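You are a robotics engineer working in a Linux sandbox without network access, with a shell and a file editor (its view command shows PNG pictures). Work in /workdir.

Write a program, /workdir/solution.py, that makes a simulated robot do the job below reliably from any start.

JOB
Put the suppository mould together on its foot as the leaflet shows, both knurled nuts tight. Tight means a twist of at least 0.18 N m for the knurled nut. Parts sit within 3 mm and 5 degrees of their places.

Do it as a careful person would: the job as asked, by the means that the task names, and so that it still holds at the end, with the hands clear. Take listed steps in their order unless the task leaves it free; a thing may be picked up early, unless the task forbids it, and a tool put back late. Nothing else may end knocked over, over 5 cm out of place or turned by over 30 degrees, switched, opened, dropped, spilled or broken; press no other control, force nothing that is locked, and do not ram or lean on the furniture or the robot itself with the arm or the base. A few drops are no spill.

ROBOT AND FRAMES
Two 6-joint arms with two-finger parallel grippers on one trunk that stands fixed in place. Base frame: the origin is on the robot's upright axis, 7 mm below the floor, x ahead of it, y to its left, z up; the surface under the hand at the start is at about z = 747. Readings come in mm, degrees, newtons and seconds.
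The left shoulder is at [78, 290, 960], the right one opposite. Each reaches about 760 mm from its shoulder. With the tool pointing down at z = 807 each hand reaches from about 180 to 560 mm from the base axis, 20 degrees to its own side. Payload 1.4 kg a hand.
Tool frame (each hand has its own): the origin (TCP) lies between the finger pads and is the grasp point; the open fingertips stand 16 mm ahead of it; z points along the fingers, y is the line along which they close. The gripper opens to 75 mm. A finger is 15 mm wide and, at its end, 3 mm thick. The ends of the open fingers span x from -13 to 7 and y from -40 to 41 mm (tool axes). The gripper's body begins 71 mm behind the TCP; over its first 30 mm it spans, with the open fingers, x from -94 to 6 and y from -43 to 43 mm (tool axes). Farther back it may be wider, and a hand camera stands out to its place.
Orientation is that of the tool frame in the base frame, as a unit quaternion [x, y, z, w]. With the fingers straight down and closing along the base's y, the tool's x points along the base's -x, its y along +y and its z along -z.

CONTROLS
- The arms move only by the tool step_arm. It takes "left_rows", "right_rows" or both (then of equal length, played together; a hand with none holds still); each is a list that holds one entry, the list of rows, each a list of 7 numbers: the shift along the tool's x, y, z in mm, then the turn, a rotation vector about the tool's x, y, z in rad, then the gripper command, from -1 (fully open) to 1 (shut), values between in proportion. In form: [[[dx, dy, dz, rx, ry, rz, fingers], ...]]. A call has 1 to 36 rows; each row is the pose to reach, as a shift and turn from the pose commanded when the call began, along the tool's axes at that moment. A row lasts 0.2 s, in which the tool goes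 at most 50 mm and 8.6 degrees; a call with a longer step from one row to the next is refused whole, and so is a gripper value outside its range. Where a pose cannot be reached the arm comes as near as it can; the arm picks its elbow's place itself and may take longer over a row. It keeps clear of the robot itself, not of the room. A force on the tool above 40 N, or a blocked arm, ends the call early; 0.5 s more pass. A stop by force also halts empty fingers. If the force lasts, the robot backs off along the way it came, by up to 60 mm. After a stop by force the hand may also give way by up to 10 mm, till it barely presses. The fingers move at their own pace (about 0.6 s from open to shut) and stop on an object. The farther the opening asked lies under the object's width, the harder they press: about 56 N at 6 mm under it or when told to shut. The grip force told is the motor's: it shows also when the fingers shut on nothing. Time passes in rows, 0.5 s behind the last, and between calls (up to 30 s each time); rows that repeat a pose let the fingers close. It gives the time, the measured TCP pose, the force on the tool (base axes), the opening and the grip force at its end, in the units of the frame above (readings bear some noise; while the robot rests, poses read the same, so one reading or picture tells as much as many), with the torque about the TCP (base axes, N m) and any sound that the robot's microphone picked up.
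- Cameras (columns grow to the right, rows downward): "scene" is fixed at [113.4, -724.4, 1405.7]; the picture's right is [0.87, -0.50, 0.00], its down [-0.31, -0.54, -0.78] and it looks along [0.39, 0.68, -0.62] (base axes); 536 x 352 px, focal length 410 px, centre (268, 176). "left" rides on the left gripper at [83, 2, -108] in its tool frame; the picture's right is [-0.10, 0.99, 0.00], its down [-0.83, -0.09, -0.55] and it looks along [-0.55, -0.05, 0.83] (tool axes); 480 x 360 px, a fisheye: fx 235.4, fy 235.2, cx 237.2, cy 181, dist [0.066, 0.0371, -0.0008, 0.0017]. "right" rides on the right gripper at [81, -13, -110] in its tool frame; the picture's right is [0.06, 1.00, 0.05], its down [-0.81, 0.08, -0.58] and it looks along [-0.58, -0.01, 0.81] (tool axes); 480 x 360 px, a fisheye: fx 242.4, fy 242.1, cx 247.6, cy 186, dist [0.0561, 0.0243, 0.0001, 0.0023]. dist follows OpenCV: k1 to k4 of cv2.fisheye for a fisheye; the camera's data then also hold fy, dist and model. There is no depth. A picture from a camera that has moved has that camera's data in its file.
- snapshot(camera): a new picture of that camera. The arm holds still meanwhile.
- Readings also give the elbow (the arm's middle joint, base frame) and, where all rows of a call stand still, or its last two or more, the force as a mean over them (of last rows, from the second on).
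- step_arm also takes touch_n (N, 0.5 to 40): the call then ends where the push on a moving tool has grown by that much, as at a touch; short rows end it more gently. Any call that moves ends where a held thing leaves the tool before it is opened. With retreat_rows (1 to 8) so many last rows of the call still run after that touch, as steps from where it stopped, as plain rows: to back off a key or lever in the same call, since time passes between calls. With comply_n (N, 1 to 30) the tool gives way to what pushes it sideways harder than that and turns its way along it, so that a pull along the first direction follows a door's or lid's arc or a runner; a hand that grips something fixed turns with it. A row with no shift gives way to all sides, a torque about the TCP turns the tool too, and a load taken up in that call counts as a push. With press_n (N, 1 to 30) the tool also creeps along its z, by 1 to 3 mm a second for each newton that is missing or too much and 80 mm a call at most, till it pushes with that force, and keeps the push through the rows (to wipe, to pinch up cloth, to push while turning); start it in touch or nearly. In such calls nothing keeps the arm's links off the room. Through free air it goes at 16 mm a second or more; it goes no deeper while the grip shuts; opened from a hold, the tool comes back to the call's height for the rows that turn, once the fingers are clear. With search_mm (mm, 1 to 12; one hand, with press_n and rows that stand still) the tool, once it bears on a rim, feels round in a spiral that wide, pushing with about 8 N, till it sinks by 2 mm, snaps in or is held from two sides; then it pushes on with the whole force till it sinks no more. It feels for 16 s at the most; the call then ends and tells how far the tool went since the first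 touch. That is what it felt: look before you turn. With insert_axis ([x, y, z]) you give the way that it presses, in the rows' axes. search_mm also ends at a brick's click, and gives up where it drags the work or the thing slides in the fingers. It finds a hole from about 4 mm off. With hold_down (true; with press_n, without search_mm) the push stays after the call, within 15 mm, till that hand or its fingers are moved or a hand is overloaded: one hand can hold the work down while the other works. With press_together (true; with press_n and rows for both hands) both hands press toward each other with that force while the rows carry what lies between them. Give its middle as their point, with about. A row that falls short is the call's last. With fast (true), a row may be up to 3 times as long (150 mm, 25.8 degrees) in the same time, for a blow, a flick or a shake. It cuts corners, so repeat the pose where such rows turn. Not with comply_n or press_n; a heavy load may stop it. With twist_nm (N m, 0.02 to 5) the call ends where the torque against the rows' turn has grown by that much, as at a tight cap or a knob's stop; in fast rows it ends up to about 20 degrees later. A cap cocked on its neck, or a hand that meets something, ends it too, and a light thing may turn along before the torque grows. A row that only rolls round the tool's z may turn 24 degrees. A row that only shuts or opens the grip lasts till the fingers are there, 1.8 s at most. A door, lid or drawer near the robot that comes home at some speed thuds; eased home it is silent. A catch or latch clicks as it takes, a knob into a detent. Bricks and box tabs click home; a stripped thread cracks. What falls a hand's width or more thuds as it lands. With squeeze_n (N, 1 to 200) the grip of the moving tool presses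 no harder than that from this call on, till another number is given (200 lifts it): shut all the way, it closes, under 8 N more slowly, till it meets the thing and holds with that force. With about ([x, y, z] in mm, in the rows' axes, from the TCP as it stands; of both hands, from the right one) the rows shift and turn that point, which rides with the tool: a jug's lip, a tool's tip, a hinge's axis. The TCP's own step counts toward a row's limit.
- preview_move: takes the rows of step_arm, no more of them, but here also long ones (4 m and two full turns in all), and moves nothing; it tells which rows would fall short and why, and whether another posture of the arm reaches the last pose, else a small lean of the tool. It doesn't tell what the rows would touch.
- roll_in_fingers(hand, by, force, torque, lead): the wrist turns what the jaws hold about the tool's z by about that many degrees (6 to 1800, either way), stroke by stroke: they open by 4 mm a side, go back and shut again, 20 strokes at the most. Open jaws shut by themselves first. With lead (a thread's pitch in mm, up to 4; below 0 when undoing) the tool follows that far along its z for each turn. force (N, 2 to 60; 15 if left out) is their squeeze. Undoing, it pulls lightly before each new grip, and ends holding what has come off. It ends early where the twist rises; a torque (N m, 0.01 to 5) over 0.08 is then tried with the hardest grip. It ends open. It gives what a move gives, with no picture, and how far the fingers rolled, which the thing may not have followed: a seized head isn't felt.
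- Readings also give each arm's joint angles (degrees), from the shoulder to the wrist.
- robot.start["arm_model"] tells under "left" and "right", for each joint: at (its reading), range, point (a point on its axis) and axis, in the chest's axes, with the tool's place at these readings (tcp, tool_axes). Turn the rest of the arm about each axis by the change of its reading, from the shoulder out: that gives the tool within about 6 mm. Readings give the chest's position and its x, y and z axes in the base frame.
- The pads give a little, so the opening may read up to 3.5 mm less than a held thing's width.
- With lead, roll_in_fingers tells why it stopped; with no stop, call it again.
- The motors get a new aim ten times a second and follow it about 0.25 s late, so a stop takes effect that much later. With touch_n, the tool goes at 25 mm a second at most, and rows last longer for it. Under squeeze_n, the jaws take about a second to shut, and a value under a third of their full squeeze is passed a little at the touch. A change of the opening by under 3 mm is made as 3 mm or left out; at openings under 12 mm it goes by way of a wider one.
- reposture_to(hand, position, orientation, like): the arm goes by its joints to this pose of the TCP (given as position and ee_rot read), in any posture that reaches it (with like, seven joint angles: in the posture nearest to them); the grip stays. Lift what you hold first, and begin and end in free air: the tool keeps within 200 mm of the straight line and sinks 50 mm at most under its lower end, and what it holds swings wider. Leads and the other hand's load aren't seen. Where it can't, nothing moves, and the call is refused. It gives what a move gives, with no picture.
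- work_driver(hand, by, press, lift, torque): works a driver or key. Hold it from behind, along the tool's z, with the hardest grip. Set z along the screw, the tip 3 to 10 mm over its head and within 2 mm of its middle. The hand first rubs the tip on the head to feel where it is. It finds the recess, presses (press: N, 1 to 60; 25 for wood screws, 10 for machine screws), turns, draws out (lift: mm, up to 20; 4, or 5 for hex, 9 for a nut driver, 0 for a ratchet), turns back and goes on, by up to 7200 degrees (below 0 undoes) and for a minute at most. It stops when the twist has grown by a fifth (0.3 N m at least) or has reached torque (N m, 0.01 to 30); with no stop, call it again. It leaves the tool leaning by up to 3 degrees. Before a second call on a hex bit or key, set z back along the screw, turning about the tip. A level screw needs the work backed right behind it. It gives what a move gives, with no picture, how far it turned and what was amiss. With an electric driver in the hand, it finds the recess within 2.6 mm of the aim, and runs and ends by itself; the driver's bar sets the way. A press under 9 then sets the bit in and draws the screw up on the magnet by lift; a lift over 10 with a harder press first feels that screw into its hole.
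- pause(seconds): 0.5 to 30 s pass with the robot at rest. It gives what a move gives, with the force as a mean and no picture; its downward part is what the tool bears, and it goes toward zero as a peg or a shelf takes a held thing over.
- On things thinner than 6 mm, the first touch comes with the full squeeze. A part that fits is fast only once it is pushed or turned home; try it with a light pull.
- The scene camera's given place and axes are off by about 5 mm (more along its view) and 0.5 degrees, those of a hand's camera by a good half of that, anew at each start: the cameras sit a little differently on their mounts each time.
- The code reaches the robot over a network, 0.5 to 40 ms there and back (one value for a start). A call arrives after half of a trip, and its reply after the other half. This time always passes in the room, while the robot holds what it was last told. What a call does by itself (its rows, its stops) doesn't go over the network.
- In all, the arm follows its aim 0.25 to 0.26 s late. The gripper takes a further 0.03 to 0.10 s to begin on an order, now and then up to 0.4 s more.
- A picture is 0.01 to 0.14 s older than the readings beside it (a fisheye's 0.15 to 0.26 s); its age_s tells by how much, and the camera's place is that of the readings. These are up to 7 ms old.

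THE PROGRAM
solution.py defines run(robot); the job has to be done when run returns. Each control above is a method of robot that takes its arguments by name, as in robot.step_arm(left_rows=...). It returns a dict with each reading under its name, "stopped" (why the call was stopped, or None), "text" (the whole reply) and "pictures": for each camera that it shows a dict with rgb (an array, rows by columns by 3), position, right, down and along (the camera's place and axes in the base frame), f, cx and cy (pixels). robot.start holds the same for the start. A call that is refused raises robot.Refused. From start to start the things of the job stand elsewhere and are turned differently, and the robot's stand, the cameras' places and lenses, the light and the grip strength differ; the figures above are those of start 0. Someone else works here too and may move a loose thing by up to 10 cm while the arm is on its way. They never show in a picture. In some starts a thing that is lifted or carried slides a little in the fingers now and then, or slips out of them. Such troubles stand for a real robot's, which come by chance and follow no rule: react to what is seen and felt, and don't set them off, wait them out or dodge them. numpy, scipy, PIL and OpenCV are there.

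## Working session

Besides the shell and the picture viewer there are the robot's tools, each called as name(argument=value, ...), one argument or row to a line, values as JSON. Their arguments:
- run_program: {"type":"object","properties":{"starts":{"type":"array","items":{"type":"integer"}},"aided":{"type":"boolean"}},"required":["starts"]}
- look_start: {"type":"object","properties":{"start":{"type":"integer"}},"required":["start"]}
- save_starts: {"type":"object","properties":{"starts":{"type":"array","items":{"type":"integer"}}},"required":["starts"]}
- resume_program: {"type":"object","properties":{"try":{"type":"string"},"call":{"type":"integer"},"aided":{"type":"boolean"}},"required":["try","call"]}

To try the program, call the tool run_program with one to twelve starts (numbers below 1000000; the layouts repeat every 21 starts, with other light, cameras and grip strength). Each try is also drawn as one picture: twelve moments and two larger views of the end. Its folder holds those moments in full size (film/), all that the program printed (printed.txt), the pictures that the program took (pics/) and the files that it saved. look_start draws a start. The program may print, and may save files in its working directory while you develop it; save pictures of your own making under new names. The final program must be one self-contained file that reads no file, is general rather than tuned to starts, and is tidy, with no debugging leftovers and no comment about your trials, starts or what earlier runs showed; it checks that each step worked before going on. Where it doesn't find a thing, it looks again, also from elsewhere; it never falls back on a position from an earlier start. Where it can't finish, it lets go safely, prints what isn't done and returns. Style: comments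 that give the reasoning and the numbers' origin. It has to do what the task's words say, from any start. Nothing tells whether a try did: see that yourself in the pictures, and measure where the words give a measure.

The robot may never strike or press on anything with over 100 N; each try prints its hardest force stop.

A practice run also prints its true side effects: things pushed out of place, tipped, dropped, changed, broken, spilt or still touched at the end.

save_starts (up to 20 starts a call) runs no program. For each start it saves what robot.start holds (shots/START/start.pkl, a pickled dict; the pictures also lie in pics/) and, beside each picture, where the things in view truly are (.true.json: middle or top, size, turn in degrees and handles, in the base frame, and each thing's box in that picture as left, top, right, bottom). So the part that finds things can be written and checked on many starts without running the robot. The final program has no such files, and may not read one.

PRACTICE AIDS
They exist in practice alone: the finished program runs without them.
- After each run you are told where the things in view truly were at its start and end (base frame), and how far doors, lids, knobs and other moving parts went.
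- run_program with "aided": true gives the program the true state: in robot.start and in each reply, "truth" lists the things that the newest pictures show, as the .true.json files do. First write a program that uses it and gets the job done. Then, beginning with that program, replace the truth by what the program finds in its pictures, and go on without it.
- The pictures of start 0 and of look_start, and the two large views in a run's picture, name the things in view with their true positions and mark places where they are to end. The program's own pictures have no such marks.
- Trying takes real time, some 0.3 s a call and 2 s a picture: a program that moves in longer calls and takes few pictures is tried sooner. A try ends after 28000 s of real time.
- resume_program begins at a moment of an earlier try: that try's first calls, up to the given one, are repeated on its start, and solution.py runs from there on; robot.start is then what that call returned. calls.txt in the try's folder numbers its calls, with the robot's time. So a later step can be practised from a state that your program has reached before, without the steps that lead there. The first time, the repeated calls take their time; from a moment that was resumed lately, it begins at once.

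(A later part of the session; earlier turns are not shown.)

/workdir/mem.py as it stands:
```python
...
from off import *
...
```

```bash
cd /workdir && cat src/j_grips.py src/k_handle.py
```

```text
# ----------------------------------------------------------------------------------------------
# Planning: which hand takes a part how, where it changes grips, and how far things are drawn near
# ----------------------------------------------------------------------------------------------

FLOAT = 1.5                             # how far the fingertips stay above what a part lies on
# Per kind: the height of the point to hold, the widths along its y and x there (None: too wide),
# the height for the fingertips when it stands upright, and the squeeze.
HANDLES = {**{name: (0, (44, None), FLOAT, 200) for name in PLATES},
           "lid": (20, (11, 30), 12.5, 15),             # thin plastic, by its knob
           "nut": (23, (28.3, 28.3), 17.0, 200),        # by the flange, above the head of the pin beside it
           "guide pin": (44.8, (15.8, None), PIN_SHAFT + 2.5, 200)}
IN_MOULD = -1               # in place of the number of a way of lying
UPRIGHT_REACH = 450.0       # from a shoulder: the hand can point straight down there at any turn of the wrist
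LEANING_REACH = 715.0
PULL = 40.0                 # the length of one pull, after which the thing is looked at again


@functools.cache
def grips(kind, way, scale):
    """The ways to take a part that lies in that way, or stands in the mould; T is the tool's pose in the part's frame.
    A lean gives reach: up to 41 degrees before the camera is at the table, 30 the other way before the body is."""
    height, widths, lowest, squeeze = HANDLES[kind.name]
    lying = np.eye(4) if way == IN_MOULD else pose(kind.ways[way][:3, :3], kind.ways[way][:3, 3] * scale)
    turns = range(0, 360, 20 if kind.period(lying) == 1 else 90 if widths[1] else 180)
    askew = (kind.period(lying) == 360) * (22 if kind.name == "nut" else 35)    # the pads square up what lies on its side
    found = []
    for turn, skew, lean in itertools.product(turns, {0, -askew, askew}, (0, 10, 20, 30, 36, 41, -15, -30)):
        R = rz(turn + skew) @ ry(-lean) @ DOWN
        p = apply(lying, height * scale * Z) - R @ PAD
        p[2] = (lowest * scale if lying[2, 2] > .9 else FLOAT) + max(lean / 60, -lean / 25) - (finger_points(0) @ R[2]).min()
        width = scale * widths[1 if widths[1] and turn % 180 else 0]
        found.append(SimpleNamespace(T=inv(lying) @ pose(R, p), way=way, lean=lean, skew=skew, width=width, squeeze=squeeze))
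    return found


def suits(kind, grip):
    """Whether a part can be fitted from this grip. A nut is turned by the wrist, so it has to be on its axis.
    A pin is held with its tip towards the camera, and as nearly along the fingers as it can be picked up."""
    if kind.name == "nut":
        return angle_between(grip.T[:3, 2], -Z) < 5
    return kind.name != "guide pin" or not grip.skew and grip.T[2, 0] < .1 and angle_between(grip.T[:3, 2], -Z) < 60


def tumbles(kind, way):
    """By how many quarter turns a way of lying is off the usual one."""
    return round(angle(inv(kind.ways[0]) @ kind.ways[way]) / 90)


def stances(kind, grip, scale):
    """The ways in which a part can be put down from a grip, each with its pose over the table's origin. Leaning
    the hand over from one side to the other turns it by nearly a quarter, and it tips the rest by itself:
    a nut comes back onto its hub from 25 degrees. Being taller, it also lets the hand lean farther."""
    leans, slack = (-42, 50) if kind.name == "nut" else (-30, 41), 30 if kind.name == "guide pin" else 15
    now = max(grip.way, 0)
    for way, lying in enumerate(kind.ways):
        if way == now:
            spins = [0]
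        else:
            spins = np.array([90, -90]) - heading(grip.T[:3, 1]) if tumbles(kind, way) < tumbles(kind, now) else []
        for spin in spins:
            tool = lying @ pose(rz(spin)) @ grip.T
            lean = heading(-tool[2, 2::-2])
            excess = lean - np.clip(lean, *leans)
            if abs(excess) < slack and abs(tool[2, 1]) < .2:
                R = (tool @ pose(ry(excess)) @ inv(grip.T))[:3, :3]
                yield way, pose(R, -scale * np.r_[(R @ kind.middle)[:2], (kind.hull @ R[2]).min()])


def reach(points, hands=SIDE):
    """The distance from the nearest of these shoulders."""
    return np.min([norm(np.asarray(points)[..., :2] - SHOULDER[hand][:2]) for hand in hands], 0)


def by_cost(plans):
    return sorted((plan for plan in plans if plan and plan.cost < np.inf), key=lambda plan: plan.cost)


def cheapest(plans):
    return next(iter(by_cost(plans)), None)


def longest_stroke(holds):
    """Of holds all round a nut, anticlockwise, the one from which the hand can turn it farthest."""
    costs = np.array([hold.cost for hold in holds])
    for i, hold in enumerate(holds):
        onward = list(itertools.takewhile(np.isfinite, np.roll(costs[::-1], i + 1)))
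        hold.span = 360 / len(holds) * (len(onward) - 1)
        hold.cost = np.mean(onward) + 400 / hold.span if hold.span >= 100 else np.inf
    return cheapest(holds)


def dragged(kind, T, point, way):
    """Where a thing on the mat ends up when a point of it is moved by way. Friction acts at about 0.6 of a
    plate's half-length, and farther out under the foot, which stands on its corners."""
    spread = (.8 if kind.name == "foot" else .6) * kind.hull[:, 0].max()
    for _ in range(4):
        r = T[:3, :3] @ point * [1, 1, 0]
        turn = (r[0] * way[1] - r[1] * way[0]) / 4 / (spread ** 2 + r @ r)
        T = shift(way / 4) @ turned_about(rz(np.degrees(turn)), T[:3, 3] + r) @ T
    return T


class Planner:
    def __init__(self, world, space):
        self.world, self.space = world, space
        self.chance, self.whim = np.random.default_rng(0), 0.0      # after a mishap other plans get their turn

    def choices(self, kind, way):
        return itertools.product(SIDE, grips(kind, way, round(self.world.scale, 2)))

    def hold(self, part, T, hand, grip, touched=(), rise=45):
        """The plan to have the hand round a part that is at T, opened less wide where room is short."""
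        for spare, doubt in ((18, 0), (9, 1)):
            cost = self.space.strain(hand, T @ grip.T, grip.width + spare, touched, [part], rise) + doubt
            if cost < np.inf:
                break
        cost += abs(grip.lean) / 60 + abs(grip.skew) / 12 + self.whim * self.chance.random()
        return SimpleNamespace(cost=cost, hand=hand, grip=grip, opening=grip.width + spare, T=T)

    def holds(self, part, T=None):
        if part.holder in SIDE:
            return [SimpleNamespace(cost=0, hand=part.holder, grip=SimpleNamespace(**{**vars(part.grip), "T": inv(part.T)}))]
        T = self.world.frame(part) if T is None else T
        way, touched = (IN_MOULD, self.world.mould()) if part.holder is self.world.foot else (part.kind.way(T), ())
        return by_cost(self.hold(part, T, hand, grip, touched) for hand, grip in self.choices(part.kind, way))

    def fittings(self, part, place, choices=None):
        """For each grip from which a part can be brought to its place on the foot, the best plan for that."""
        world, found = self.world, []
        rise = max(35.0, (STUD_TOP - place[2]) * world.scale + 25)
        seats = [world.frame(world.foot) @ pose(rz(turn), place * world.scale) for turn in range(0, 360, 20 if part.kind.round else 180)]
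        for hand, grip in choices or self.choices(part.kind, 0):
            if suits(part.kind, grip):
                holds = [self.hold(part, T, hand, grip, world.mould(), rise) for T in seats]
                found.append(longest_stroke(holds) if part.name == "nut" else cheapest(holds))
        return by_cost(found)

    def carry(self, part, T, puts):
        """The best plan to take a part at T for one of these puts."""
        takes = [self.hold(part, T, put.hand, put.grip) for put in puts] if part.kind.way(T) == 0 else []
        return cheapest(SimpleNamespace(cost=take.cost + put.cost, take=take, put=put) for take, put in zip(takes, puts))

    def onward(self, part, way, T, fittings):
        """The best plan to go on from a part that is put down at T: to fit it, or to set it up."""
        kind, T = part.kind, self.world.resting(part.kind, T)
        if way == 0:
            return self.carry(part, T, fittings[:8])
        return cheapest(self.hold(part, T, hand, grip) for hand, grip in self.choices(kind, way)
                        if any(other != way for other, _ in stances(kind, grip, self.world.scale)))

    def relay(self, part, fittings, keep_off=()):
        """The plan to take a part and put it down elsewhere, as nearly in its usual way as can be."""
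        moves = [(take, *stance) for take in self.holds(part) for stance in stances(part.kind, take.grip, self.world.scale)]
        for off in range(3):
            best = [move for hand in SIDE for move in
                    [m for m in moves if m[0].hand == hand and tumbles(part.kind, m[1]) == off][:5]]
            if best and (plan := self.deposit(part, best, fittings, keep_off)):
                return plan
        return None

    def deposit(self, part, moves, fittings, keep_off):
        """The best of these moves to a free place from which the work can go on, or failing that to one within easy reach."""
        world = self.world
        spots = np.mgrid[220:560:20, -700:700:20, 0:1].reshape(3, -1).T + world.table * Z
        crowd = np.vstack([world.hull(p)[::3] for p in world.parts if p.holder and p is not part] + list(keep_off))
        free = np.minimum(norm(spots[:, None, :2] - crowd[:, :2]).min(1), self.space.fixed(spots))
        takes = [take for take, _, _ in moves]
        unease = sum(abs(reach(spots, {plan.hand for plan in plans}) - 380) / 100 for plans in (takes, fittings or takes))
        unease += 2 * ramp(free, 80, 25) + norm(spots - world.middle(part)) / 1000 + 100 * (free < 25)
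        best = None
        for tried in range(40):
            spot = spots[unease.argmin()]
            unease[norm(spots - spot) < 35] = np.inf
            for turn in range(0, 360, 30):
                puts = [self.hold(part, pose(rz(turn), spot) @ stance, take.hand, take.grip) for take, _, stance in moves]
                plan = cheapest(SimpleNamespace(cost=take.cost + put.cost, take=take, put=put, way=way)
                                for (take, way, _), put in zip(moves, puts))
                if not plan:
                    continue
                hull = world.hull(part, plan.put.T)
                room = min([self.space.room(hull, [part])] + [norm(hull[:, None, :2] - off[:, :2]).min() for off in keep_off])
                if room > 14:
                    onward = fittings and self.onward(part, plan.way, plan.put.T, fittings)
                    plan.cost += 2 * ramp(room, 30, 14) + (onward.cost if onward else 10 * bool(fittings) + tried / 10)
                    best = cheapest([best, plan])
            if best and best.cost < best.take.cost + 1 + tried / 5:
                break
        return best

    def hindrance(self, plans, part=None):
        """A loose part, other than this one, without which plans() would find something."""
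        for other in self.world.parts:
            if other.holder == "table" and other.name in HANDLES and other is not part:
                other.holder = None
                freed = plans()
                other.holder = "table"
                if freed and self.holds(other):
                    return other
        return None

    # ---- dragging ----------------------------------------------------------------------------

    def pulls(self, part, T):
        """The points by which a thing can be moved, each with a way: the foot by a stud in any direction,
        a plate by pushing square on a long side."""
        scale = self.world.scale
        if part is self.world.foot:
            return [(scale * np.array([x, 0, 40]), PULL * rz(turn)[:, 0]) for x in (-STUD_X, STUD_X) for turn in range(0, 360, 30)]
        return [(scale * np.array([x, 22 * side, PLATES[part.name]]), -PULL * side * T[:3, 1])
                for x in (-75, -40, 0, 40, 75) for side in (-1, 1)]

    def grapple(self, part, point, way):
        """The best plan for one pull: the stud deep between the fingers, or the shut fingertips behind the plate."""
        world, plans = self.world, []
        at = apply(world.frame(part), point)
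        for hand, lean, turn in itertools.product(SIDE, (0, 15, 28, 36, 42, 47, 52), (0, -15, 15, -30, 30, -50, 50, -85, 85)):
            if reach(at, [hand]) > LEANING_REACH:
                continue
            outward = rz(heading(at - SHOULDER[hand]))
            if part is world.foot:
                R, opening, run_up = outward @ rz(turn) @ ry(-lean) @ DOWN, 26, 0
                T = pose(R, at + 4 * R[:, 0])
            else:
                R, opening, run_up = outward @ ry(-lean) @ DOWN @ rz(turn), 0, 3
                T = pose(R, at - R @ FINGERTIP - 6 * Z - run_up * unit(way))
                while run_up < 40 and world.distance(part, apply(T, finger_points(0))).min() < 2.5:
                    T, run_up = shift(-unit(way)) @ T, run_up + 1
            cost = self.space.strain(hand, T, opening, [part]) + lean / 60 + run_up / 20 + self.whim * self.chance.random()
            if cost < np.inf and run_up < 40:
                cost += self.space.strain(hand, shift(way + run_up * unit(way)) @ T, opening, gone=[part])
                plans.append(SimpleNamespace(cost=cost, hand=hand, T=inv(world.frame(part)) @ T, opening=opening,
                                             point=point, way=way, run_up=run_up))
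        return cheapest(plans)

    def shortfall(self, part, T):
        """By about how many mm a thing at T is too far away to be worked on."""
        if part is self.world.foot:
            return np.maximum(reach(apply(T, np.outer([-1, 0, 1], STUD_X * self.world.scale * X))) - UPRIGHT_REACH, 0) @ [1, .3, 1]
        tools = [(hand, T @ grip.T) for hand, grip in self.choices(part.kind, 0) if grip.lean in (0, 30)]
        return max(0, min(reach(apply(U, -WRIST_TO_TCP), [hand]) - WRIST * U[:2, 2] @ unit(U[:2, 3] - SHOULDER[hand][:2])
                          for hand, U in tools) - UPRIGHT_REACH - WRIST_TO_TCP[0])

    def drag(self, part):
        """A* search for the pulls that bring a thing within reach. Gives the first pull, with the loose
        parts that have to be moved out of the way and the ground that all the pulls will sweep."""
        world = self.world
        others = [p for p in world.parts if p.holder == "table" and p is not part]
        hulls = [world.hull(p) for p in others]
        crowd, firsts = np.vstack(hulls), np.cumsum([0] + [len(hull) for hull in hulls[:-1]])
        half = part.kind.hull.max(0)[:2] * world.scale
        movable = functools.cache(lambda p: p.name in HANDLES and bool(self.holds(p)))

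        def gaps(T):
            return np.minimum.reduceat(norm(np.maximum(abs(apply(inv(T), crowd)[:, :2]) - half, 0)), firsts)

        start, count, done = world.frame(part), itertools.count(), set()
        least, least_fixed = np.minimum(gaps(start) - 1, 14), min(self.space.fixed(world.hull(part)).min() - 1, 14)
        queue = [(0, next(count), 0, [start], None, frozenset())]
        while queue and len(done) < 2500:
            _, _, cost, poses, first, cleared = heapq.heappop(queue)
            T = poses[-1]
            key = (*np.round(T[:2, 3] / 12), round(heading(T[:3, 0]) / 7))
            if key in done:
                continue
            done.add(key)
            if first and self.shortfall(part, T) == 0 and (part is world.foot or self.holds(part, T)):
                first.cleared, first.swept = cleared, np.vstack([world.hull(part, U)[::3] for U in poses])
                return first
            for point, way in self.pulls(part, T):
                U = dragged(part.kind, T, point, way)
                hit = {p for p, near in zip(others, gaps(U) < least) if near} - cleared
                if reach(apply(T, point)) > LEANING_REACH or not all(map(movable, hit)):
                    continue
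                pull = first or self.grapple(part, point, way)
                if pull and self.space.fixed(world.hull(part, U)).min() > least_fixed:
                    total = cost + 1 + len(hit) + (0 if first else pull.cost / 5)
                    ahead = self.shortfall(part, U) / (1.2 * PULL) + (part is world.foot) * ramp(angle(inv(start) @ U), 25, 45)
                    heapq.heappush(queue, (total + ahead, next(count), total, poses + [U], pull, cleared | hit))
        return None


# ----------------------------------------------------------------------------------------------
# Handling parts on the table
# ----------------------------------------------------------------------------------------------

class Handler(Mover):
    def behold(self, hand, part):
        """Makes sure that a part is where it should be. After setbacks a poorer sight of it will do."""
        view = self.look(hand)
        if part in view.missed and (part in view.seen or not part.holder):
            raise Mishap(f"the {part.name} has been moved")
        if part not in view.seen and (view.missed[part].verdict if part in view.missed else .45) < .56 - .04 * min(self.setbacks, 4):
            raise Mishap(f"the {part.name} is not where it was")
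        return view

    def reach_for(self, hand, part, T, opening):
        """Brings the open hand to the pose T in the part's frame, looking twice on the way down."""
        world = self.world
        self.travel(hand, self.posture(hand, shift(45 * Z) @ world.frame(part) @ T), opening)
        world.unsettle(part, 1.0, 1.0)
        self.behold(hand, part)
        self.settle(hand, shift(25 * Z) @ world.frame(part) @ T, within=2.5)
        self.behold(hand, part)
        self.glide(hand, shift(3 * Z) @ world.frame(part) @ T)
        self.settle(hand, world.frame(part) @ T, within=1.2, tries=3, size=1.5)
        if norm(gap(world.frame(part) @ T, world.tool(hand))[:3]) > 6:
            raise Mishap(f"the hand does not get down to the {part.name}")

    def lift(self, hand, height=45):
        self.glide(hand, shift(height * Z) @ self.world.tool(hand))

    def grasp(self, hand, part, grip):
        opening = self.fingers(hand, 0, grip.squeeze)
        note("  shut", opening, grip.width)  #DEV
        if not -5 < opening - grip.width < 3 + abs(grip.skew) / 8:
            raise Mishap(f"the {part.name} is not between the fingers")

    def release(self, hand, opening):
        """Lets go. The joints are commanded to where they are, or the hand would spring away."""
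        self.trim[hand] = np.zeros(6)
        self.command(hand, [self.arms.q(hand) - DROOP])
        self.fingers(hand, min(opening, FULLY_OPEN))

    def take(self, part, take):
        world, hand, grip = self.world, take.hand, take.grip
        note("pick", hand, part.name, grip.lean, grip.skew, "way", grip.way)  #DEV
        self.reach_for(hand, part, grip.T, take.opening)
        self.grasp(hand, part, grip)
        world.unsettle(part, 1.0, 2.0 + abs(grip.skew) / 2)
        self.look(hand)
        # The pads centre the part and square it up; where it sits between them was just seen.
        d = gap(inv(world.tool(hand)) @ world.frame(part), inv(grip.T))
        note("  in hand", d[:3], np.degrees(d[3:]))  #DEV
        held = nudged(inv(grip.T), d if grip.skew else d * [1, 0, 1, 0, 1, 0])
        world.put(part, hand, world.tool(hand) @ held, [.6, .3, .6], [.5, 1.0, .3], PAD)
        part.grip = grip

    def pick(self, part, take):
        """Takes a part and lifts it, off the studs if need be."""
        world = self.world
        top = world.frame(world.foot)[2, 3] + STUD_TOP * world.scale * (part.holder is world.foot)
        self.take(part, take)
        self.lift(take.hand, max(45, top + 25 - world.hull(part)[:, 2].min()))
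        self.look(take.hand)

    def lower(self, part, T, push=0.0, size=2.0):
        """Lowers a held part to T with a fading shake and bears down on it. Where nothing holds it up, it sinks
        some 4 mm more for each newton; a stiffer posture pushes harder for the same. Gives how far above T it ends."""
        hand = part.holder
        q = self.posture(hand, T @ inv(part.T))
        give = (forward(hand, q + lead(hand, q, Z)) - forward(hand, q))[2, 3]
        self.move(hand, shaken(self.arms.q(hand), q, size), -push * np.clip(3.5 / give, 1, 2.5) * Z)
        d = gap(self.world.frame(part), T)
        note("  lower", d[:3], np.degrees(d[3:]), self.arms.reply[hand + "_ft_force"], give)  #DEV
        return d[2]

    def set_down(self, part, put):
        world, hand = self.world, put.hand
        note("set down", part.name, put.T[:3, 3])  #DEV
        tool = put.T @ put.grip.T
        self.travel(hand, self.posture(hand, shift(45 * Z) @ tool))
        self.look(hand)
        if angle(part.T @ put.grip.T) > 6 + abs(put.grip.skew):
            raise Mishap(f"the {part.name} has turned in the fingers")
        T = tool @ part.T
        T = shift((world.table - world.hull(part, T)[:, 2].min()) * Z) @ T
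        self.glide(hand, shift(10 * Z) @ T @ inv(part.T))
        self.lower(part, T, 1.0, 1.2)
        self.release(hand, put.opening)
        world.lay(part, world.frame(part), 1.5, 4)
        self.lift(hand)
        self.behold(hand, part)

    def haul(self, hand, way, force):
        """Drags what the hand has hold of by the vector way. The arm is so soft that it has to lead by
        centimetres, so the pull is adjusted stage by stage to how far it has stayed behind."""
        start, stages = self.world.tool(hand), 1 + int(norm(way) / 14)
        self.trim[hand] = np.zeros(6)
        for stage in range(1, stages + 7):
            goal = shift(way * min(stage / stages, 1)) @ start
            self.move(hand, shaken(self.arms.q(hand), self.posture(hand, goal), 1.0, 3, 6), force)
            lag = gap(goal, self.world.tool(hand))[:3]
            note("  haul", force, lag)  #DEV
            if stage >= stages and lag @ unit(way) < 6:
                break
            force = force + .1 * np.clip(lag, -15, 15) * [1, 1, 0]
        return gap(self.world.tool(hand), start)[:3] * [1, 1, 0]

    def pull(self, part, plan):
        world, hand = self.world, plan.hand
        note("pull", hand, part.name, plan.point, plan.way, "lean", angle_between(plan.T[:3, 2], -Z), plan.run_up)  #DEV
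        self.reach_for(hand, part, plan.T, plan.opening)
        if part is world.foot and not 4 < self.fingers(hand, 0, 200) < 11:
            raise Mishap("the stud is not between the fingers")
        # The foot takes about 10 N lengthwise and half that when one end swings; a fingertip has to bear down on a plate.
        T, along = world.frame(part), unit(plan.way)
        force = (5 + 4 * (along @ T[:3, 0]) ** 2) * along - Z if part is world.foot else 3 * along - 2.5 * Z
        moved = self.haul(hand, plan.way + plan.run_up * along, force) - plan.run_up * along
        world.lay(part, dragged(part.kind, T, plan.point, moved), 3 + plan.run_up / 3, 1)
        world.doubt(part, 0, [0, 0, 6], apply(part.T, plan.point))
        T = world.frame(part)  #DEV
        self.release(hand, plan.opening)
        self.lift(hand)
        self.behold(hand, part)
        note("  moved", moved, "surprise", gap(world.frame(part), T)[[0, 1, 5]] * [1, 1, 57])  #DEV
```

```bash
cd /workdir && cat src/l_job.py src/zdev.py
```

```text
# ----------------------------------------------------------------------------------------------
# The job
# ----------------------------------------------------------------------------------------------

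PITCH = 1.25        # an M8 thread
# A nut that runs freely reads up to 0.12 N m, which is friction in the joints, and the pads slip on
# the knurl at about 0.55. So SNUG is the first sure sign of the seat, and TIGHT is 0.18 with a margin.
SNUG, FIRM, TIGHT = .18, .28, .38
PATIENCE = 9        # setbacks in one step


def leaflet():
    """The steps in the leaflet's order: the part, its place on the foot, and how far above that place
    it first meets a stud or a rim."""
    heights = FOOT_TOP + np.cumsum([0, *PLATES.values()])
    steps = [(name, 0, z, STUD_TOP - 1 - z) for name, z in zip(PLATES, heights)]
    steps += [("guide pin", x, STACK_TOP - PIN_SHAFT, PIN_SHAFT) for x in (-PIN_X, PIN_X)]
    steps += [("nut", x, STACK_TOP, STUD_TOP - STACK_TOP) for x in (-STUD_X, STUD_X)]
    steps += [("lid", 0, STACK_TOP - LID_PLUG, LID_PLUG)]
    return [SimpleNamespace(name=name, place=np.array([x, 0, z]), mouth=mouth, part=None, done=False)
            for name, x, z, mouth in steps]


class Job(Handler):
    def __init__(self, robot):
        super().__init__(robot)
        self.planner, self.steps = Planner(self.world, self.space), leaflet()
        self.missing = set()        # sought in vain, and not sought again till they are needed
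        self.detour = False         # after every second mishap the direct way is not simply tried again

    def relay(self, part, fittings=(), keep_off=()):
        plan = self.planner.relay(part, fittings, keep_off)
        if plan:
            if part.holder == "table":
                self.pick(part, plan.take)
            self.set_down(part, plan.put)
        return bool(plan)

    def draw_near(self, part):
        plan = self.planner.drag(part)
        if plan and plan.cleared:
            nearest = min(plan.cleared, key=lambda p: self.world.distance(part, self.world.hull(p)).min())
            return self.relay(nearest, keep_off=[plan.swept])
        if plan:
            self.pull(part, plan)
        return bool(plan)

    def seat(self, part, step, offset=0 * Z):
        """The pose of a part at an offset from its place, turned as it is now as far as it may be."""
        foot = self.world.frame(self.world.foot)
        R = foot[:3, :3].T @ self.world.frame(part)[:3, :3]
        R = aligned(R[:, 2], Z) @ R if part.kind.round else rz(180 * (R[0, 0] < 0))
        return foot @ pose(R, step.place * self.world.scale + offset)

    def offset(self, part, step):
        """How far a part is from its place, along the foot's axes."""
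        return apply(inv(self.world.frame(self.world.foot)), self.world.frame(part)[:3, 3]) - step.place * self.world.scale

    # ---- nuts --------------------------------------------------------------------------------

    def circle(self, hand, start, centre, first, last):
        """The postures that take the tool clockwise round a vertical axis, between two angles from the pose start."""
        angles = np.linspace(first, last, 2 + int(abs(last - first) / 14))[1:]
        return [self.posture(hand, turned_about(rz(-a), centre) @ start) for a in angles]

    def threads(self, nut, step, span):
        """Gives a nut that rests on its stud the first turn. It has caught the thread if it then stands a light pull."""
        hand, T = nut.holder, self.seat(nut, step, self.offset(nut, step) * [.5, .5, 1])
        self.move(hand, self.circle(hand, T @ inv(nut.T), T[:3, 3], 0, span), -2 * Z)
        if self.lower(nut, T @ pose(rz(-span)), -3.0, 1.0) < 3:
            return True
        self.move(hand, self.circle(hand, shift(8 * Z) @ T @ inv(nut.T), T[:3, 3], span, 0))
        return False

    def stroke(self, hand, nut, span, stride):
        """Turns the gripped nut by up to span degrees, in small steps while it bears. Gives the angle, and
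        whether the nut is tight; a weak grip slips before TIGHT, which shows as a twist that stays high."""
        start, turned, twists = self.world.tool(hand), 0, [SNUG * (stride < span)]
        while turned < span:
            onward = min(turned + (stride if twists[-1] < SNUG and max(twists) < FIRM else 4), span)
            self.move(hand, self.circle(hand, start, self.world.frame(nut)[:3, 3], turned, onward), fast=True)
            turned = onward
            twists.append(self.arms.reply[hand + "_wrist_torque"][2])
            if twists[-1] >= TIGHT or sum(twist >= FIRM for twist in twists) > 5:
                note("  twists", twists)  #DEV
                return turned, True
        note("  twists", twists)  #DEV
        return turned, False

    def tighten(self, nut, step, put):
        """Runs a started nut down stroke by stroke, seeing it sink, till the twist shows that it is tight."""
        world, hand = self.world, put.hand
        world.put(nut, world.foot, pose(put.T[:3, :3], world.frame(nut)[:3, 3]), [.3, .3, 1], [.3, .3, 0])
        self.reach_for(hand, nut, put.grip.T, put.opening)
        for _ in range(int(1.5 * 360 * step.mouth / PITCH / put.span)):
            self.grasp(hand, nut, put.grip)
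            turned, tight = self.stroke(hand, nut, put.span - 10, 360 if self.offset(nut, step)[2] > 2 else 21)
            self.release(hand, put.opening)
            nut.T = shift(-PITCH * turned / 360 * Z) @ nut.T
            world.doubt(nut, [0, 0, .2], 0)
            if tight:
                self.lift(hand)
                self.look(hand)
                note("  tight", self.offset(nut, step))  #DEV
                step.done = True
                return
            T = world.frame(nut) @ put.grip.T
            back = self.circle(hand, shift(4 * Z) @ T, world.frame(nut)[:3, 3], turned, 0)
            self.move(hand, [*back, *shaken(back[-1], self.posture(hand, T), 1.5, 2, 8)], fast=True)
            self.behold(hand, nut)
            note("  regrip", gap(world.frame(nut) @ put.grip.T, world.tool(hand))[:3], self.offset(nut, step)[2])  #DEV
            if norm(gap(world.frame(nut) @ put.grip.T, world.tool(hand))[:3]) > 2.5:
                self.settle(hand, world.frame(nut) @ put.grip.T, within=2.0, size=1.5)
        raise Mishap("the nut does not get tight")

    # ---- fitting -----------------------------------------------------------------------------

    def engage(self, part, step, put):
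        """Gets a held part started on its studs or in its hole. After a miss the aim is corrected by
        what the camera shows, and it also spirals outward in case that is itself off."""
        hand, mouth = part.holder, step.mouth * self.world.scale
        self.settle(hand, self.seat(part, step, (mouth + 12) * Z) @ inv(part.T))
        self.behold(hand, part)
        correction = np.zeros(3)
        for attempt in range(10):
            aim, depth = rz(137 * attempt) @ X * .8 * np.sqrt(max(attempt - 1, 0)), 0
            for push in (0.0, 1.0, 2.0) if part.name == "nut" else (1.0, 2.2, 3.5):
                depth = max(0, depth - self.lower(part, self.seat(part, step, aim + correction + (mouth - depth) * Z), push))
                if depth > 5:
                    break
            self.look(hand)
            offset = self.offset(part, step)
            note("  engage", attempt, aim[:2], offset - mouth * Z, angle_between(self.world.frame(part)[:3, 2], Z))  #DEV
            if self.threads(part, step, put.span - 10) if part.name == "nut" else self.started(part, step):
                return
            correction += .6 * np.clip(aim - offset, -3, 3) * [1, 1, 0]
            self.lower(part, self.seat(part, step, (mouth + 5) * Z))
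        raise Mishap(f"the {part.name} does not go in")

    def started(self, part, step):
        """Whether a part would stay where it is if it were let go: a nut does on top of its stud."""
        offset = self.offset(part, step) - step.mouth * self.world.scale * Z
        above, aside = (1.5, 3) if part.name == "nut" else (-4, 6)
        return offset[2] < above and norm(offset[:2]) < aside

    def hover(self, part, step, put):
        """Brings a held part over its place and makes sure of both. The part itself may hide the mould."""
        world, hand = self.world, put.hand
        T = shift((step.mouth * world.scale + 25) * Z) @ put.T @ put.grip.T
        self.travel(hand, self.posture(hand, T))
        view = self.behold(hand, part)
        if angle(part.T @ put.grip.T) > 4:
            raise Mishap(f"the {part.name} has turned in the fingers")
        asides = [shift(45 * side * world.frame(world.foot)[:3, 1]) @ T for side in (-1, 1)]
        asides = [U for U in asides if self.space.strain(hand, U, put.grip.width, rise=0) < np.inf]
        while view.seen.keys().isdisjoint(world.mould()) and world.foot.holder and asides:
            self.glide(hand, asides.pop())
            view = self.look(hand)
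        if view.seen.keys().isdisjoint(world.mould()):
            world.lose(world.foot)
        if not world.foot.holder or norm(self.seat(part, step)[:3, 3] - put.T[:3, 3]) > 10:
            raise Mishap("the mould is not where it was")

    def sink(self, part, step):
        """Lowers a started part. Where it catches, it is eased and tried a little aside. A pin that is
        held aslant would jam, so it is left to slide the last bit by itself."""
        rest, catches = 9 if part.name == "guide pin" and part.grip.way == 0 else 0, 0
        while catches < (2 if rest else 6) and self.offset(part, step)[2] > 1.5 * (1 + rest):
            height = max(self.offset(part, step)[2] - 16, rest)
            short = self.lower(part, self.seat(part, step, height * Z), 2.0)
            if short > (8 if height else 1.5):
                aside, catches = rz(90 + 137 * catches) @ X, catches + 1
                note("  caught", height, short)  #DEV
                self.lower(part, self.seat(part, step, aside + (height + short + 2) * Z), -1.0)
                self.look(part.holder)
                self.lower(part, self.seat(part, step, (1 + catches) * aside + height * Z), 2.0, 3.0)

    def leave(self, part, step, opening):
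        """Lets go of a part on the mould."""
        world, hand = self.world, part.holder
        height = (part.name == "nut") * (step.mouth * world.scale - .6)
        world.put(part, world.foot, self.seat(part, step, height * Z), [.5, .5, 2], .5)
        step.part = part
        self.release(hand, opening)
        self.lift(hand, 60)
        step.done = part in self.look(hand).seen and part.name != "nut" and self.in_place(step)
        note("  seated", self.offset(part, step), step.done)  #DEV

    def fit(self, part, step, put):
        note("fit", part.name)  #DEV
        self.hover(part, step, put)
        self.engage(part, step, put)
        if part.name != "nut":
            self.sink(part, step)
        self.leave(part, step, put.opening)

    # ---- checking ----------------------------------------------------------------------------

    def in_place(self, step):
        """The job allows 3 mm and 5 degrees; some of that is left for the camera's error."""
        tilt = angle_between(self.world.frame(step.part)[:3, 2], Z)
        return norm(self.offset(step.part, step)) < 2.2 and tilt < 3.5

    def inspect(self, step):
        """Whether the part is seen on the mould, from up to three sides. If not, it may have fallen off."""
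        world, part = self.world, step.part
        top = apply(world.frame(part), part.kind.hull[:, 2].max() * Z)
        if any(part in self.peer(*post).seen for post in itertools.islice(self.vantages(top, world.foot.T[:3, 0]), 3)):
            return True
        T = world.frame(part)
        world.lose(part)
        if self.seek(part):
            step.part = None
        else:
            world.put(part, world.foot, T, [.5, .5, 2], .5)
        return False

    def secure(self, step):
        """Sees to a part that is on the mould but not known to be home."""
        part = step.part
        if part.name == "nut" and not self.detour:
            self.tighten(part, step, self.best(self.planner.fittings(part, step.place), "reach the nut"))
        elif not self.inspect(step):
            step.done = step.part is part and part.name != "nut"    # it was felt to go in, and it is nowhere else
        elif part.name == "nut":
            return
        elif self.in_place(step):
            step.done = True
        else:
            take = self.best(self.planner.holds(part), f"take the {part.name} again")
            self.setbacks += 1
            if self.started(part, step) and self.setbacks % 3:
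                self.take(part, take)
                self.sink(part, step)
                self.leave(part, step, take.opening)
            else:
                self.pick(part, take)

    # ---- going through the steps -------------------------------------------------------------

    @staticmethod
    def best(plans, purpose):
        if not plans:
            raise Mishap(f"there is no way to {purpose}")
        return plans[0]

    def unload(self, part, step):
        """Goes on with a part that is in a hand: from the grip that it now has, or by way of the table."""
        planner, wanted = self.planner, part.name == step.name and not step.part
        hold, = planner.holds(part)
        puts = planner.fittings(part, step.place, [(hold.hand, hold.grip)]) if wanted and not self.detour else []
        if puts:
            self.fit(part, step, puts[0])
        elif not self.relay(part, planner.fittings(part, step.place) if wanted else ()):
            raise Mishap(f"there is no place to put the {part.name} down")

    def fetch(self, step):
        """Fits a part from the table, or does the next thing that it takes to get at one."""
        world, planner = self.world, self.planner
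        parts = [part for part in world.named(step.name) if part.holder == "table"][::-1 if self.setbacks > 3 else 1]
        fittings = planner.fittings(self.best(parts, f"find the {step.name}"), step.place)
        for part in parts * (not self.detour):
            if plan := planner.carry(part, world.frame(part), fittings):
                self.pick(part, plan.take)
                return self.fit(part, step, plan.put)
        if not fittings:
            others = [planner.hindrance(lambda: planner.fittings(parts[0], step.place))]
        elif any(self.relay(part, fittings) for part in parts):
            return None
        else:
            others = (planner.hindrance(lambda: planner.holds(part), part) for part in parts)
        keep_off = [world.hull(part) for part in (world.foot, *parts)]
        if not any(other and self.relay(other, keep_off=keep_off) for other in others):
            if not (fittings and step.name in PLATES and self.draw_near(parts[0])):
                self.explore(parts[0] if fittings else world.foot)
        return None

    def explore(self, part):
        """Where no plan is found, some of what counts as taken may only not have been seen."""
        posts = itertools.islice(self.vantages(self.world.middle(part) + 20 * Z), 3)
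        self.space.carve([self.peer(*post) for post in posts])
        raise Mishap(f"there is no way to get at the {part.name}")

    def advance(self, step):
        """Does the next thing that a step needs, going only by where everything is now."""
        world = self.world
        if step.part and step.part.holder is not world.foot:
            step.part = None
        if not world.foot.holder and not self.seek(world.foot):
            raise Mishap("the foot is nowhere to be seen")
        for part in filter(None, map(self.load, SIDE)):
            return self.unload(part, step)
        for part in world.parts:
            if not part.holder and (part.name == step.name or part not in self.missing) and not self.seek(part):
                self.missing.add(part)
        if self.planner.shortfall(world.foot, world.frame(world.foot)) > 15 * self.steps[0].done + 10 * max(self.setbacks - 2, 0):
            return self.draw_near(world.foot) or self.explore(world.foot)
        return self.secure(step) if step.part else self.fetch(step)

    def recover(self, step):
        """After a mishap: finds out what the hands hold, and takes them clear."""
        world = self.world
        for hand in SIDE:
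            part, opening = self.load(hand), world.state[hand].opening
            slipped = part and not -6 < opening - part.grip.width < 8
            if part and part.name == step.name and (self.started(part, step) or slipped and norm(self.offset(part, step)[:2]) < 4):
                self.leave(part, step, part.grip.width + 12)
            elif slipped:
                world.lose(part)
            if abs(self.arms.q(hand) - PARKED[hand]).max() > 8:
                low = apply(world.tool(hand), self.outline(hand))[:, 2].min() - world.table
                if not self.load(hand) and self.arms.opening[hand] == 0:
                    self.release(hand, opening + 14)
                if low < 100 and leeway(world.posture(hand, shift(30 * Z) @ world.tool(hand))) > -3:
                    self.lift(hand, 30)
                self.look(hand, strict=True)

    def accomplish(self, step):
        """Works at a step till it is done. Raises the last mishap if there are too many."""
        self.setbacks, upset = 0, False
        for _ in range(45):
            checkpoint(self, step.name)  #DEV
            try:
                if upset:
                    self.recover(step)
                self.detour, self.planner.whim = upset and self.setbacks % 2 == 0, np.clip(self.setbacks - 1, 0, 3)
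                upset = False
                self.advance(step)
            except (Mishap, self.robot.Refused) as mishap:
                note("MISHAP", str(mishap))  #DEV
                self.setbacks, upset = self.setbacks + 1, True
                if self.setbacks > PATIENCE:
                    raise
            if step.done:
                return
            if self.setbacks > PATIENCE:
                break
        raise Mishap(f"the {step.name} does not get to its place")

    def review(self):
        """Looks at the mould from both ends. A part that is seen out of its place has to be done again."""
        foot = self.world.frame(self.world.foot)
        for x in (-PIN_X, PIN_X):
            for post in itertools.islice(self.vantages(apply(foot, [x, 0, STUD_TOP + 20]), foot[:3, 0]), 1):
                self.peer(*post)
        for step in self.steps:
            note("review", step.name, self.offset(step.part, step))  #DEV
            step.done = self.in_place(step)

    def withdraw(self):
        """Puts down what is still in a hand, and takes the hands away."""
        undone = [step for step in self.steps if not step.done]
        actions = [lambda: self.recover(undone[0])] if undone else []
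        for hand in sorted(SIDE, key=lambda hand: not self.load(hand)):
            actions += [lambda hand=hand: self.load(hand) and self.relay(self.load(hand))] * 2
            actions += [lambda hand=hand: self.travel(hand, PARKED[hand], None if self.load(hand) else FULLY_OPEN)]
        for action in actions:
            try:
                action()
            except (Mishap, self.robot.Refused) as mishap:
                print(f"While withdrawing, {mishap}.")


def run(robot):
    robot = Counting(robot)  #DEV
    job = Job(robot)
    if RESUME: job = restore(Job, robot, RESUME); job.survey = lambda: None  #DEV
    try:
        job.survey()
        for _ in range(2):
            for step in job.steps:
                if not step.done:
                    job.accomplish(step)
            job.review()
            if all(step.done for step in job.steps):
                break
    except (Mishap, robot.Refused) as mishap:
        print(f"Giving up: {mishap}.")
    except Exception: note(traceback.format_exc()); print(traceback.format_exc()[-150:]); return  #DEV
    job.withdraw()
    undone = [step.name for step in job.steps if not step.done]
    print("Not done: " + ", ".join(undone) + "." if undone else "The mould is together and both nuts are tight.")
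    print(round(time.time() - DEV.t0), DEV.mishaps)  #DEV


# ---- development hooks (not in the final build)
import pickle, time, traceback
np.set_printoptions(precision=2, suppress=True, linewidth=200)
DEV = SimpleNamespace(calls=0, looks=0, log=None, job=None, truth=None, mishaps=0, t0=time.time())
def note(*a):
    DEV.mishaps += a[0] == "MISHAP"
    if DEV.log is None: DEV.log = open("notes.txt", "w")
    print(DEV.calls, *(a[0] == "CHECKPOINT") * [f"[{time.time() - DEV.t0:.0f}]"], *[f"{x:.2f}" if isinstance(x, float) else x for x in a], file=DEV.log, flush=True)
class Counting:
    def __init__(s, robot): s.robot = robot; s.start = robot.start; s.Refused = robot.Refused
    def __getattr__(s, name):
        f = getattr(s.robot, name)
        def g(**kw):
            DEV.calls += 1
            r = f(**kw)
            if name == "snapshot": DEV.truth = r.get("truth")
            if "heard" in r["text"] or "sound" in r["text"]: note("SOUND", [l for l in r["text"].splitlines() if "heard" in l or "sound" in l])
            return r
        return g
def record(job, v, gone=(), k=2):
    w = job.world
    im = cv2.resize(v.lens['rgb'][..., ::-1], None, fx=k, fy=k, interpolation=cv2.INTER_CUBIC).copy()
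    for p in w.parts:
        if p.holder:
            o = Outline(v, p.kind.shape, w.frame(p), w.scale, w.others(p))
            for u in o.uv: cv2.circle(im, tuple(np.round((u + .5) * k - .5).astype(int)), 1, (0, 0, 255) if p in v.seen else (255, 255, 0), -1)
    cv2.imwrite(f"look{DEV.calls:04d}.jpg", im[::-1, ::-1], [1, 85])
    near = [(p, f) for p, f in v.fits.items() if f and (norm(f.T[:3, 3] - v.eye) < 230 or p in v.missed)]
    note("  look", v.hand[0], " ".join(f"{'' if p in v.seen else '!'}{p.name[:4]}:{f.verdict:.2f}/{f.share:.1f}/{f.surprise:.1f}" for p, f in near))
    for p in gone: note("GONE", p.name, p.holder, p.T[:3, 3], p.kind.way(p.T))
def checkpoint(job, tag=""):
    w, a = job.world, job.arms
    extra = {k: v for k, v in vars(job).items() if k not in ("robot", "arms", "world", "space", "planner", "survey", "missing")}
    extra["steps"] = [SimpleNamespace(**{**vars(s), "part": s.part and w.parts.index(s.part)}) for s in job.steps]
    parts = [{k: ("foot" if isinstance(v, Part) else v) for k, v in vars(p).items() if k != "kind"} for p in w.parts]
    pickle.dump(dict(x=w.x, P=w.P, mounts=w.mounts, parts=parts, heights=job.space.heights, aim=a.aim, aim_known=a.aim_known, opening=a.opening,
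                     reply={k: v for k, v in a.reply.items() if k != "pictures"}, extra=extra, calls=DEV.calls, start=job.robot.start), open(f"ck{DEV.calls}.pkl", "wb"))
    note("CHECKPOINT", tag)
def restore(cls, robot, path):
    d = pickle.load(open(path, "rb")); robot.start = d["start"]
    job = cls(robot); w, a = job.world, job.arms
    a.aim, a.aim_known, a.opening, a.reply = d["aim"], d["aim_known"], d["opening"], d["reply"]
    w.x, w.P, w.mounts, w.state = d["x"], d["P"], d["mounts"], a.state()
    for p, s in zip(w.parts, d["parts"]):
        vars(p).update(s); p.holder = w.foot if p.holder == "foot" else p.holder
        if p.grip: vars(p.grip).setdefault("way", 0)
    job.space.heights = d["heights"]; job.space.carve([]); vars(job).update(d["extra"]); DEV.calls = d["calls"]
    for s in job.steps: s.part = vars(s).get("part") and w.parts[s.part]
    return job
def keep(job, v):
    w = job.world
    pickle.dump(dict(x=w.x, P=w.P, mounts=w.mounts, state={h: vars(a) for h, a in w.state.items()}, hand=v.hand, truth=DEV.truth, parts=[("foot" if isinstance(p.holder, Part) else p.holder, p.T) for p in w.parts],
                     lens={**v.lens, "rgb": cv2.imencode(".jpg", v.lens["rgb"], [1, 97, cv2.IMWRITE_JPEG_SAMPLING_FACTOR, cv2.IMWRITE_JPEG_SAMPLING_FACTOR_444])[1]}), open(f"look{DEV.calls:04d}.pkl", "wb"))
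```

```bash
cd /workdir && cat mem.py ck.py lk.py ed.py m.sh off.py dry.py | cut -c1-220; ls runs | tail -20
```

```text
import resource,sys
from off import *
load(globals(),'h');m('base')
L=pickle.load(open('runs/009_start0/log.pkl' if os.path.exists('runs/009_start0') else glob.glob('runs/010_start0')[0]+'/log.pkl','rb'));m('log');del L
w,things=replay(glob.glob('runs/0[01][90]_start0')[0]);m('replay');S=Space(w);S.carve(w.views);m('carve');print(report(w,things))
"""offline job from a checkpoint"""
from dev import *
import time
load(globals(),'l')
_n=note;exec(open('src/zdev.py').read());note=_n
def job(run,call):
    f=min(glob.glob(f'runs/{run}/ck*.pkl'),key=lambda f:abs(int(f.split('ck')[-1][:-4])-call))
    return restore(Job,SimpleNamespace(),f)
"""offline replay of one kept look"""
from dev import *
load(globals(),'j')
START=pickle.load(open('v/w0.pkl','rb'))['start']
def look(run,call,track=True):
    f=min(glob.glob((f'runs/{run}' if '_' in run else f'runs/{run}*')+'/look*.pkl'),key=lambda f:abs(int(f[-8:-4])-call));d=pickle.load(open(f,'rb'));st={h:SimpleNamespace(**a) for h,a in d['state'].items()}
    w=World(SimpleNamespace(robot=SimpleNamespace(start=START),state=lambda:st));w.x,w.P,w.mounts=d['x'],d['P'],d['mounts']
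    for p,(h,T) in zip(w.parts,d['parts']): p.holder,p.T=w.foot if h=='foot' else h,T
    v=w.view(d['hand'],{**d['lens'],'rgb':cv2.imdecode(d['lens']['rgb'],1)})
    if track: w.track(v)
    return w,v
def crop(w,v,c,r=30,size=400,parts=None,bare=False,fits=False):
    k=size/(2*r*v.lens['f']/norm(c-v.eye));c=v.project(c)
    M=np.array([[-k,0,size/2+k*c[0]],[0,-k,size/2+k*c[1]]]);im=cv2.warpAffine(np.ascontiguousarray(v.lens['rgb'][...,::-1]),M,(size,size),flags=cv2.INTER_CUBIC)
    im=(255*(im/max(np.percentile(im,99.5),60)).clip(0,1)**.8).astype(np.uint8)
    for p in parts or w.parts:
        if not p.holder: continue
        o=Outline(v,p.kind.shape,v.fits[p].T if fits and v.fits[p] else w.frame(p),w.scale,[] if bare else w.others(p))
        if not len(o.uv): continue
        off,st=v.match(o,2)
        for u,a,b in zip(o.uv,off,st): cv2.circle(im,tuple(np.round(M@np.r_[u,1]).astype(int)),1,(0,0,255) if b>0 and abs(a)<.9 else (255,255,0) if b>0 else (255,0,255),-1)
    return im
def sub(f,*pairs):
    import glob
    f=glob.glob(f'/workdir/src/{f}*.py')[0];s=open(f).read()
    for a,b in zip(pairs[::2],pairs[1::2]):
        if isinstance(a,tuple):
            i=s.index(a[0]);j=s.index(a[1],i+1) if a[1] else len(s);s=s[:i]+b+s[j:]
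        else:
            assert s.count(a)==1,(f,a,s.count(a))
            s=s.replace(a,b)
    open(f,'w').write(s)
#!/bin/bash
for R in runs/$1_start*; do echo "== $R"; grep -E "MISHAP|SOUND|GONE|seek|sighting|caught|engage [2-9]|Error${2:+|$2}" $R/notes.txt | cut -c1-110 | sed 's/np.float64//; s/  */ /g' | uniq -f1 -c | sed 's/^ *1 //'| head -$
"""offline replay of survey logs"""
from dev import *
import time
load(globals(),'f')
LOG=[]
def trace(tag,view,part,fit): LOG.append((tag,view,part,fit))
NAMES={'mould foot':'foot','dust lid':'lid','knurled nut':'nut'}
class FakeArms:
    def __init__(s,L): s.robot=SimpleNamespace(start=L[0][1]); s.st={}; s.set(L[0][1])
    def set(s,r):
        for h in SIDE:
            q=joints(h,reading(r,h)); sw=s.st[h].swung if h in s.st else 0
            if h in s.st: sw=np.clip(sw+(q[0]-s.st[h].q[0])/.27,-1,1)
            s.st[h]=SimpleNamespace(q=q,swung=sw,opening=r[h+'_opening'])
    def state(s): return dict(s.st)
def overlay(w,v,k=1):
    im=cv2.resize(v.lens['rgb'][...,::-1],None,fx=k,fy=k,interpolation=cv2.INTER_CUBIC).copy()
    m=cv2.resize(v.clear,None,fx=k,fy=k)<.5; im[m]=im[m]*.7+[40,0,0]
    v.camera=w.camera(v.hand)
    for p in w.parts:
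        if p.holder:
            o=Outline(v,p.kind.shape,w.frame(p),w.scale,w.others(p))
            for u in o.uv: cv2.circle(im,tuple(np.round((u+.5)*k-.5).astype(int)),1 if k>2 else 0,(0,0,255) if p in v.seen else (255,255,0),-1)
    return im[::-1,::-1]
def things_of(L):
    things={}
    for e in L:
        for t in e[1].get('truth',[]): things.setdefault(tuple(t['centre']),t)
    return list(things.values())
def report(w,things):
    E=[];s=''
    for p in w.parts:
        ts=[t for t in things if NAMES.get(t['name'],t['name'])==p.name]
        if not p.holder: s+=f' MISSING {p.name}';continue
        T=w.frame(p);c=apply(T,p.kind.middle*w.scale)
        if not ts: continue
        t=min(ts,key=lambda t:norm(t['centre']-c));e=(c-t['centre'])[:2];E.append(e)
        if norm(e)>20: s+=f' WRONG {p.name} {c}'
        if p.trust<2: s+=f' weak {p.name}'
        if abs(np.degrees(np.arccos(T[2,2]))-t['tilt'])>8: s+=f' TILT {p.name}'
    sc=np.mean([t['size'][0]/184 for t in things if t['name'] in PLATES]);z=np.mean([t['foot_top_z'][0] for t in things if t['name'] in PLATES])
    E=np.array(E);return f'scale {w.scale-sc:+.3f} z {w.table-z:+.1f} off {np.median(E,0)} rms {norm(E-np.median(E,0)).mean():.1f}'+s
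def replay(run,out=None):
    L=pickle.load(open(run+'/log.pkl','rb'));A=FakeArms(L);w=World(A);ims=[];views=[]
    for h in SIDE:
        if not w.measure_mount(h,L[0][1]['pictures'][h]): print('mount failed',h)
    for e in L[1:]:
        A.set(e[1]);w.follow(A.state())
        if e[0]=='snap':
            for h,pic in e[1]['pictures'].items():
                if h=='scene': continue
                if w.state[h].opening>70 and '008' not in run: w.measure_mount(h,pic);continue
                v=w.view(h,pic);v.n=len(views);views.append(v)
    w.calibrate(views)
    for v in views: w.track(v)
    w.discover(views,w.parts)
    for v in views: w.track(v);ims.append(overlay(w,v))
    for p in w.parts: p.trust=sum(p in v.seen for v in views)
    if out:
        while len(ims)%5: ims.append(ims[0]*0)
        cv2.imwrite(out,np.vstack([np.hstack(ims[i:i+5]) for i in range(0,len(ims),5)]))
    w.views=views
    return w,things_of(L)
if __name__=='__main__':
    for st in sys.argv[1:]:
        t=time.time();w,things=replay(glob.glob(f'runs/0[01][90]_start{st}')[0],f'v/s{st}.png')
        print(st,f'{time.time()-t:.0f}s',report(w,things),'seen',sum(len(v.seen) for v in w.views),'missed',' '.join(f'{v.n}:{p.name[:5]}{v.fits[p].verdict*100:.0f}' for v in w.views for p in v.missed),flush=True)
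"""kinematic dry run of the plans on the surveyed layouts"""
from dev import *
import time
load(globals(),'j')
def note(*a): pass
class FA:
    def __init__(s,start): s.robot=SimpleNamespace(start=start)
    def state(s): return {h:SimpleNamespace(q=PARKED[h]*1.,opening=0) for h in SIDE}
def setup(st):
    d=pickle.load(open(f'v/w{st}.pkl','rb'));w=World(FA(d['start']));w.x,w.P=d['x'],d['P']
    for p,(h,T) in zip(w.parts,d['parts']):
        p.holder,p.T=h,T
        if p.name=='nut': p.T=shift(T[:3,3]*[1,1,0])
    S=Space(w);S.heights=np.minimum(S.heights,d['heights']);S.carve([]);return w,S,Planner(w,S)
def seat(w,name,side):
    z=dict(zip(PLATES,FOOT_TOP+np.cumsum([0,*PLATES.values()])));z.update({'guide pin':STACK_TOP-PIN_SHAFT,'nut':STACK_TOP,'lid':STACK_TOP-LID_PLUG})
    return shift(w.scale*np.array([side*{'nut':STUD_X,'guide pin':PIN_X}.get(name,0),0,z[name]]))
K=.36
def px(p): return (int((480-p[1])*K),int((900-p[0])*K))
def dry(st,tall=False):
    w,S,P=setup(st);log=[];im=np.full((int(800*K),int(1200*K),3),255,np.uint8)
    if tall:
        b=w.named('pin block')[0];w.lay(b,w.frame(b)@pose(inv(b.kind.ways[b.kind.way(b.T)])[:3,:3]@ry(-90)),1,1)
    import lay
    def draw(p,t=1): cv2.drawContours(im,[cv2.convexHull(np.array([px(a) for a in w.hull(p)]))],0,[v for k,v in lay.COL.items() if p.name in k][0],t)
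    for p in w.parts: draw(p,-1)
    def relay(p,f,off=()):
        r=P.relay(p,f,off)
        if not r: return False
        w.lay(p,r.put.T,1,1);draw(p);log.append(f'R:{p.name[:3]}{r.take.hand[0]}{r.take.grip.lean}({r.cost:.0f})');return True
    def drag(p):
        d=P.drag(p)
        if not d: return False
        if d.cleared: return relay(min(d.cleared,key=lambda c:w.distance(p,w.hull(c)).min()),[],[d.swept])
        lean=angle_between(d.T[:3,2],-Z)
        w.lay(p,dragged(p.kind,w.frame(p),d.point,d.way),1,1);draw(p);log.append(f'{p.name[0]}{d.hand[0]}{lean:.0f}');return True
    for i in range(30):
        if P.shortfall(w.foot,w.frame(w.foot))==0: break
        if not drag(w.foot): log.append('FOOT STUCK');return log,im
    else: log.append('FOOT LOOP');return log,im
    for name,side in [(n,0) for n in PLATES]+[('guide pin',-1),('guide pin',1),('nut',-1),('nut',1),('lid',0)]:
        p=[p for p in w.named(name) if p.holder=='table'][0];s=seat(w,name,side)
        for i in range(12):
            f=P.fittings(p,s[:3,3]/w.scale)
            if not f: log.append('NO FITTING '+name);break
            c=P.carry(p,w.frame(p),f)
            if c: log.append(f'[{name[:3]} {c.take.hand[0]}{c.take.grip.lean} {c.cost:.1f}]');break
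            if relay(p,f): continue
            o=P.hindrance(lambda:P.holds(p),p)
            if o and relay(o,[],[w.hull(p)]): continue
            if name in PLATES and drag(p): continue
            log.append('STUCK '+name);break
        else: log.append('LOOP '+name)
        w.put(p,w.foot,w.frame(w.foot)@s,1,1)
    return log,im
if __name__=='__main__':
    for st in sys.argv[1:]:
        t=time.time();log,im=dry(int(st.rstrip('t')),st[-1]=='t');print(st,f'{time.time()-t:.0f}s',*log,flush=True);cv2.imwrite(f'v/d{st}.png',im)
033_start0
033_start15
033_start7
033_start9
034_start0
034_start15
034_start2
034_start3
035_start43
035_start46
035_start47
035_start48
035_start50
035_start52
035_start53
035_start55
035_start56
035_start58
035_start59
035_start60
```

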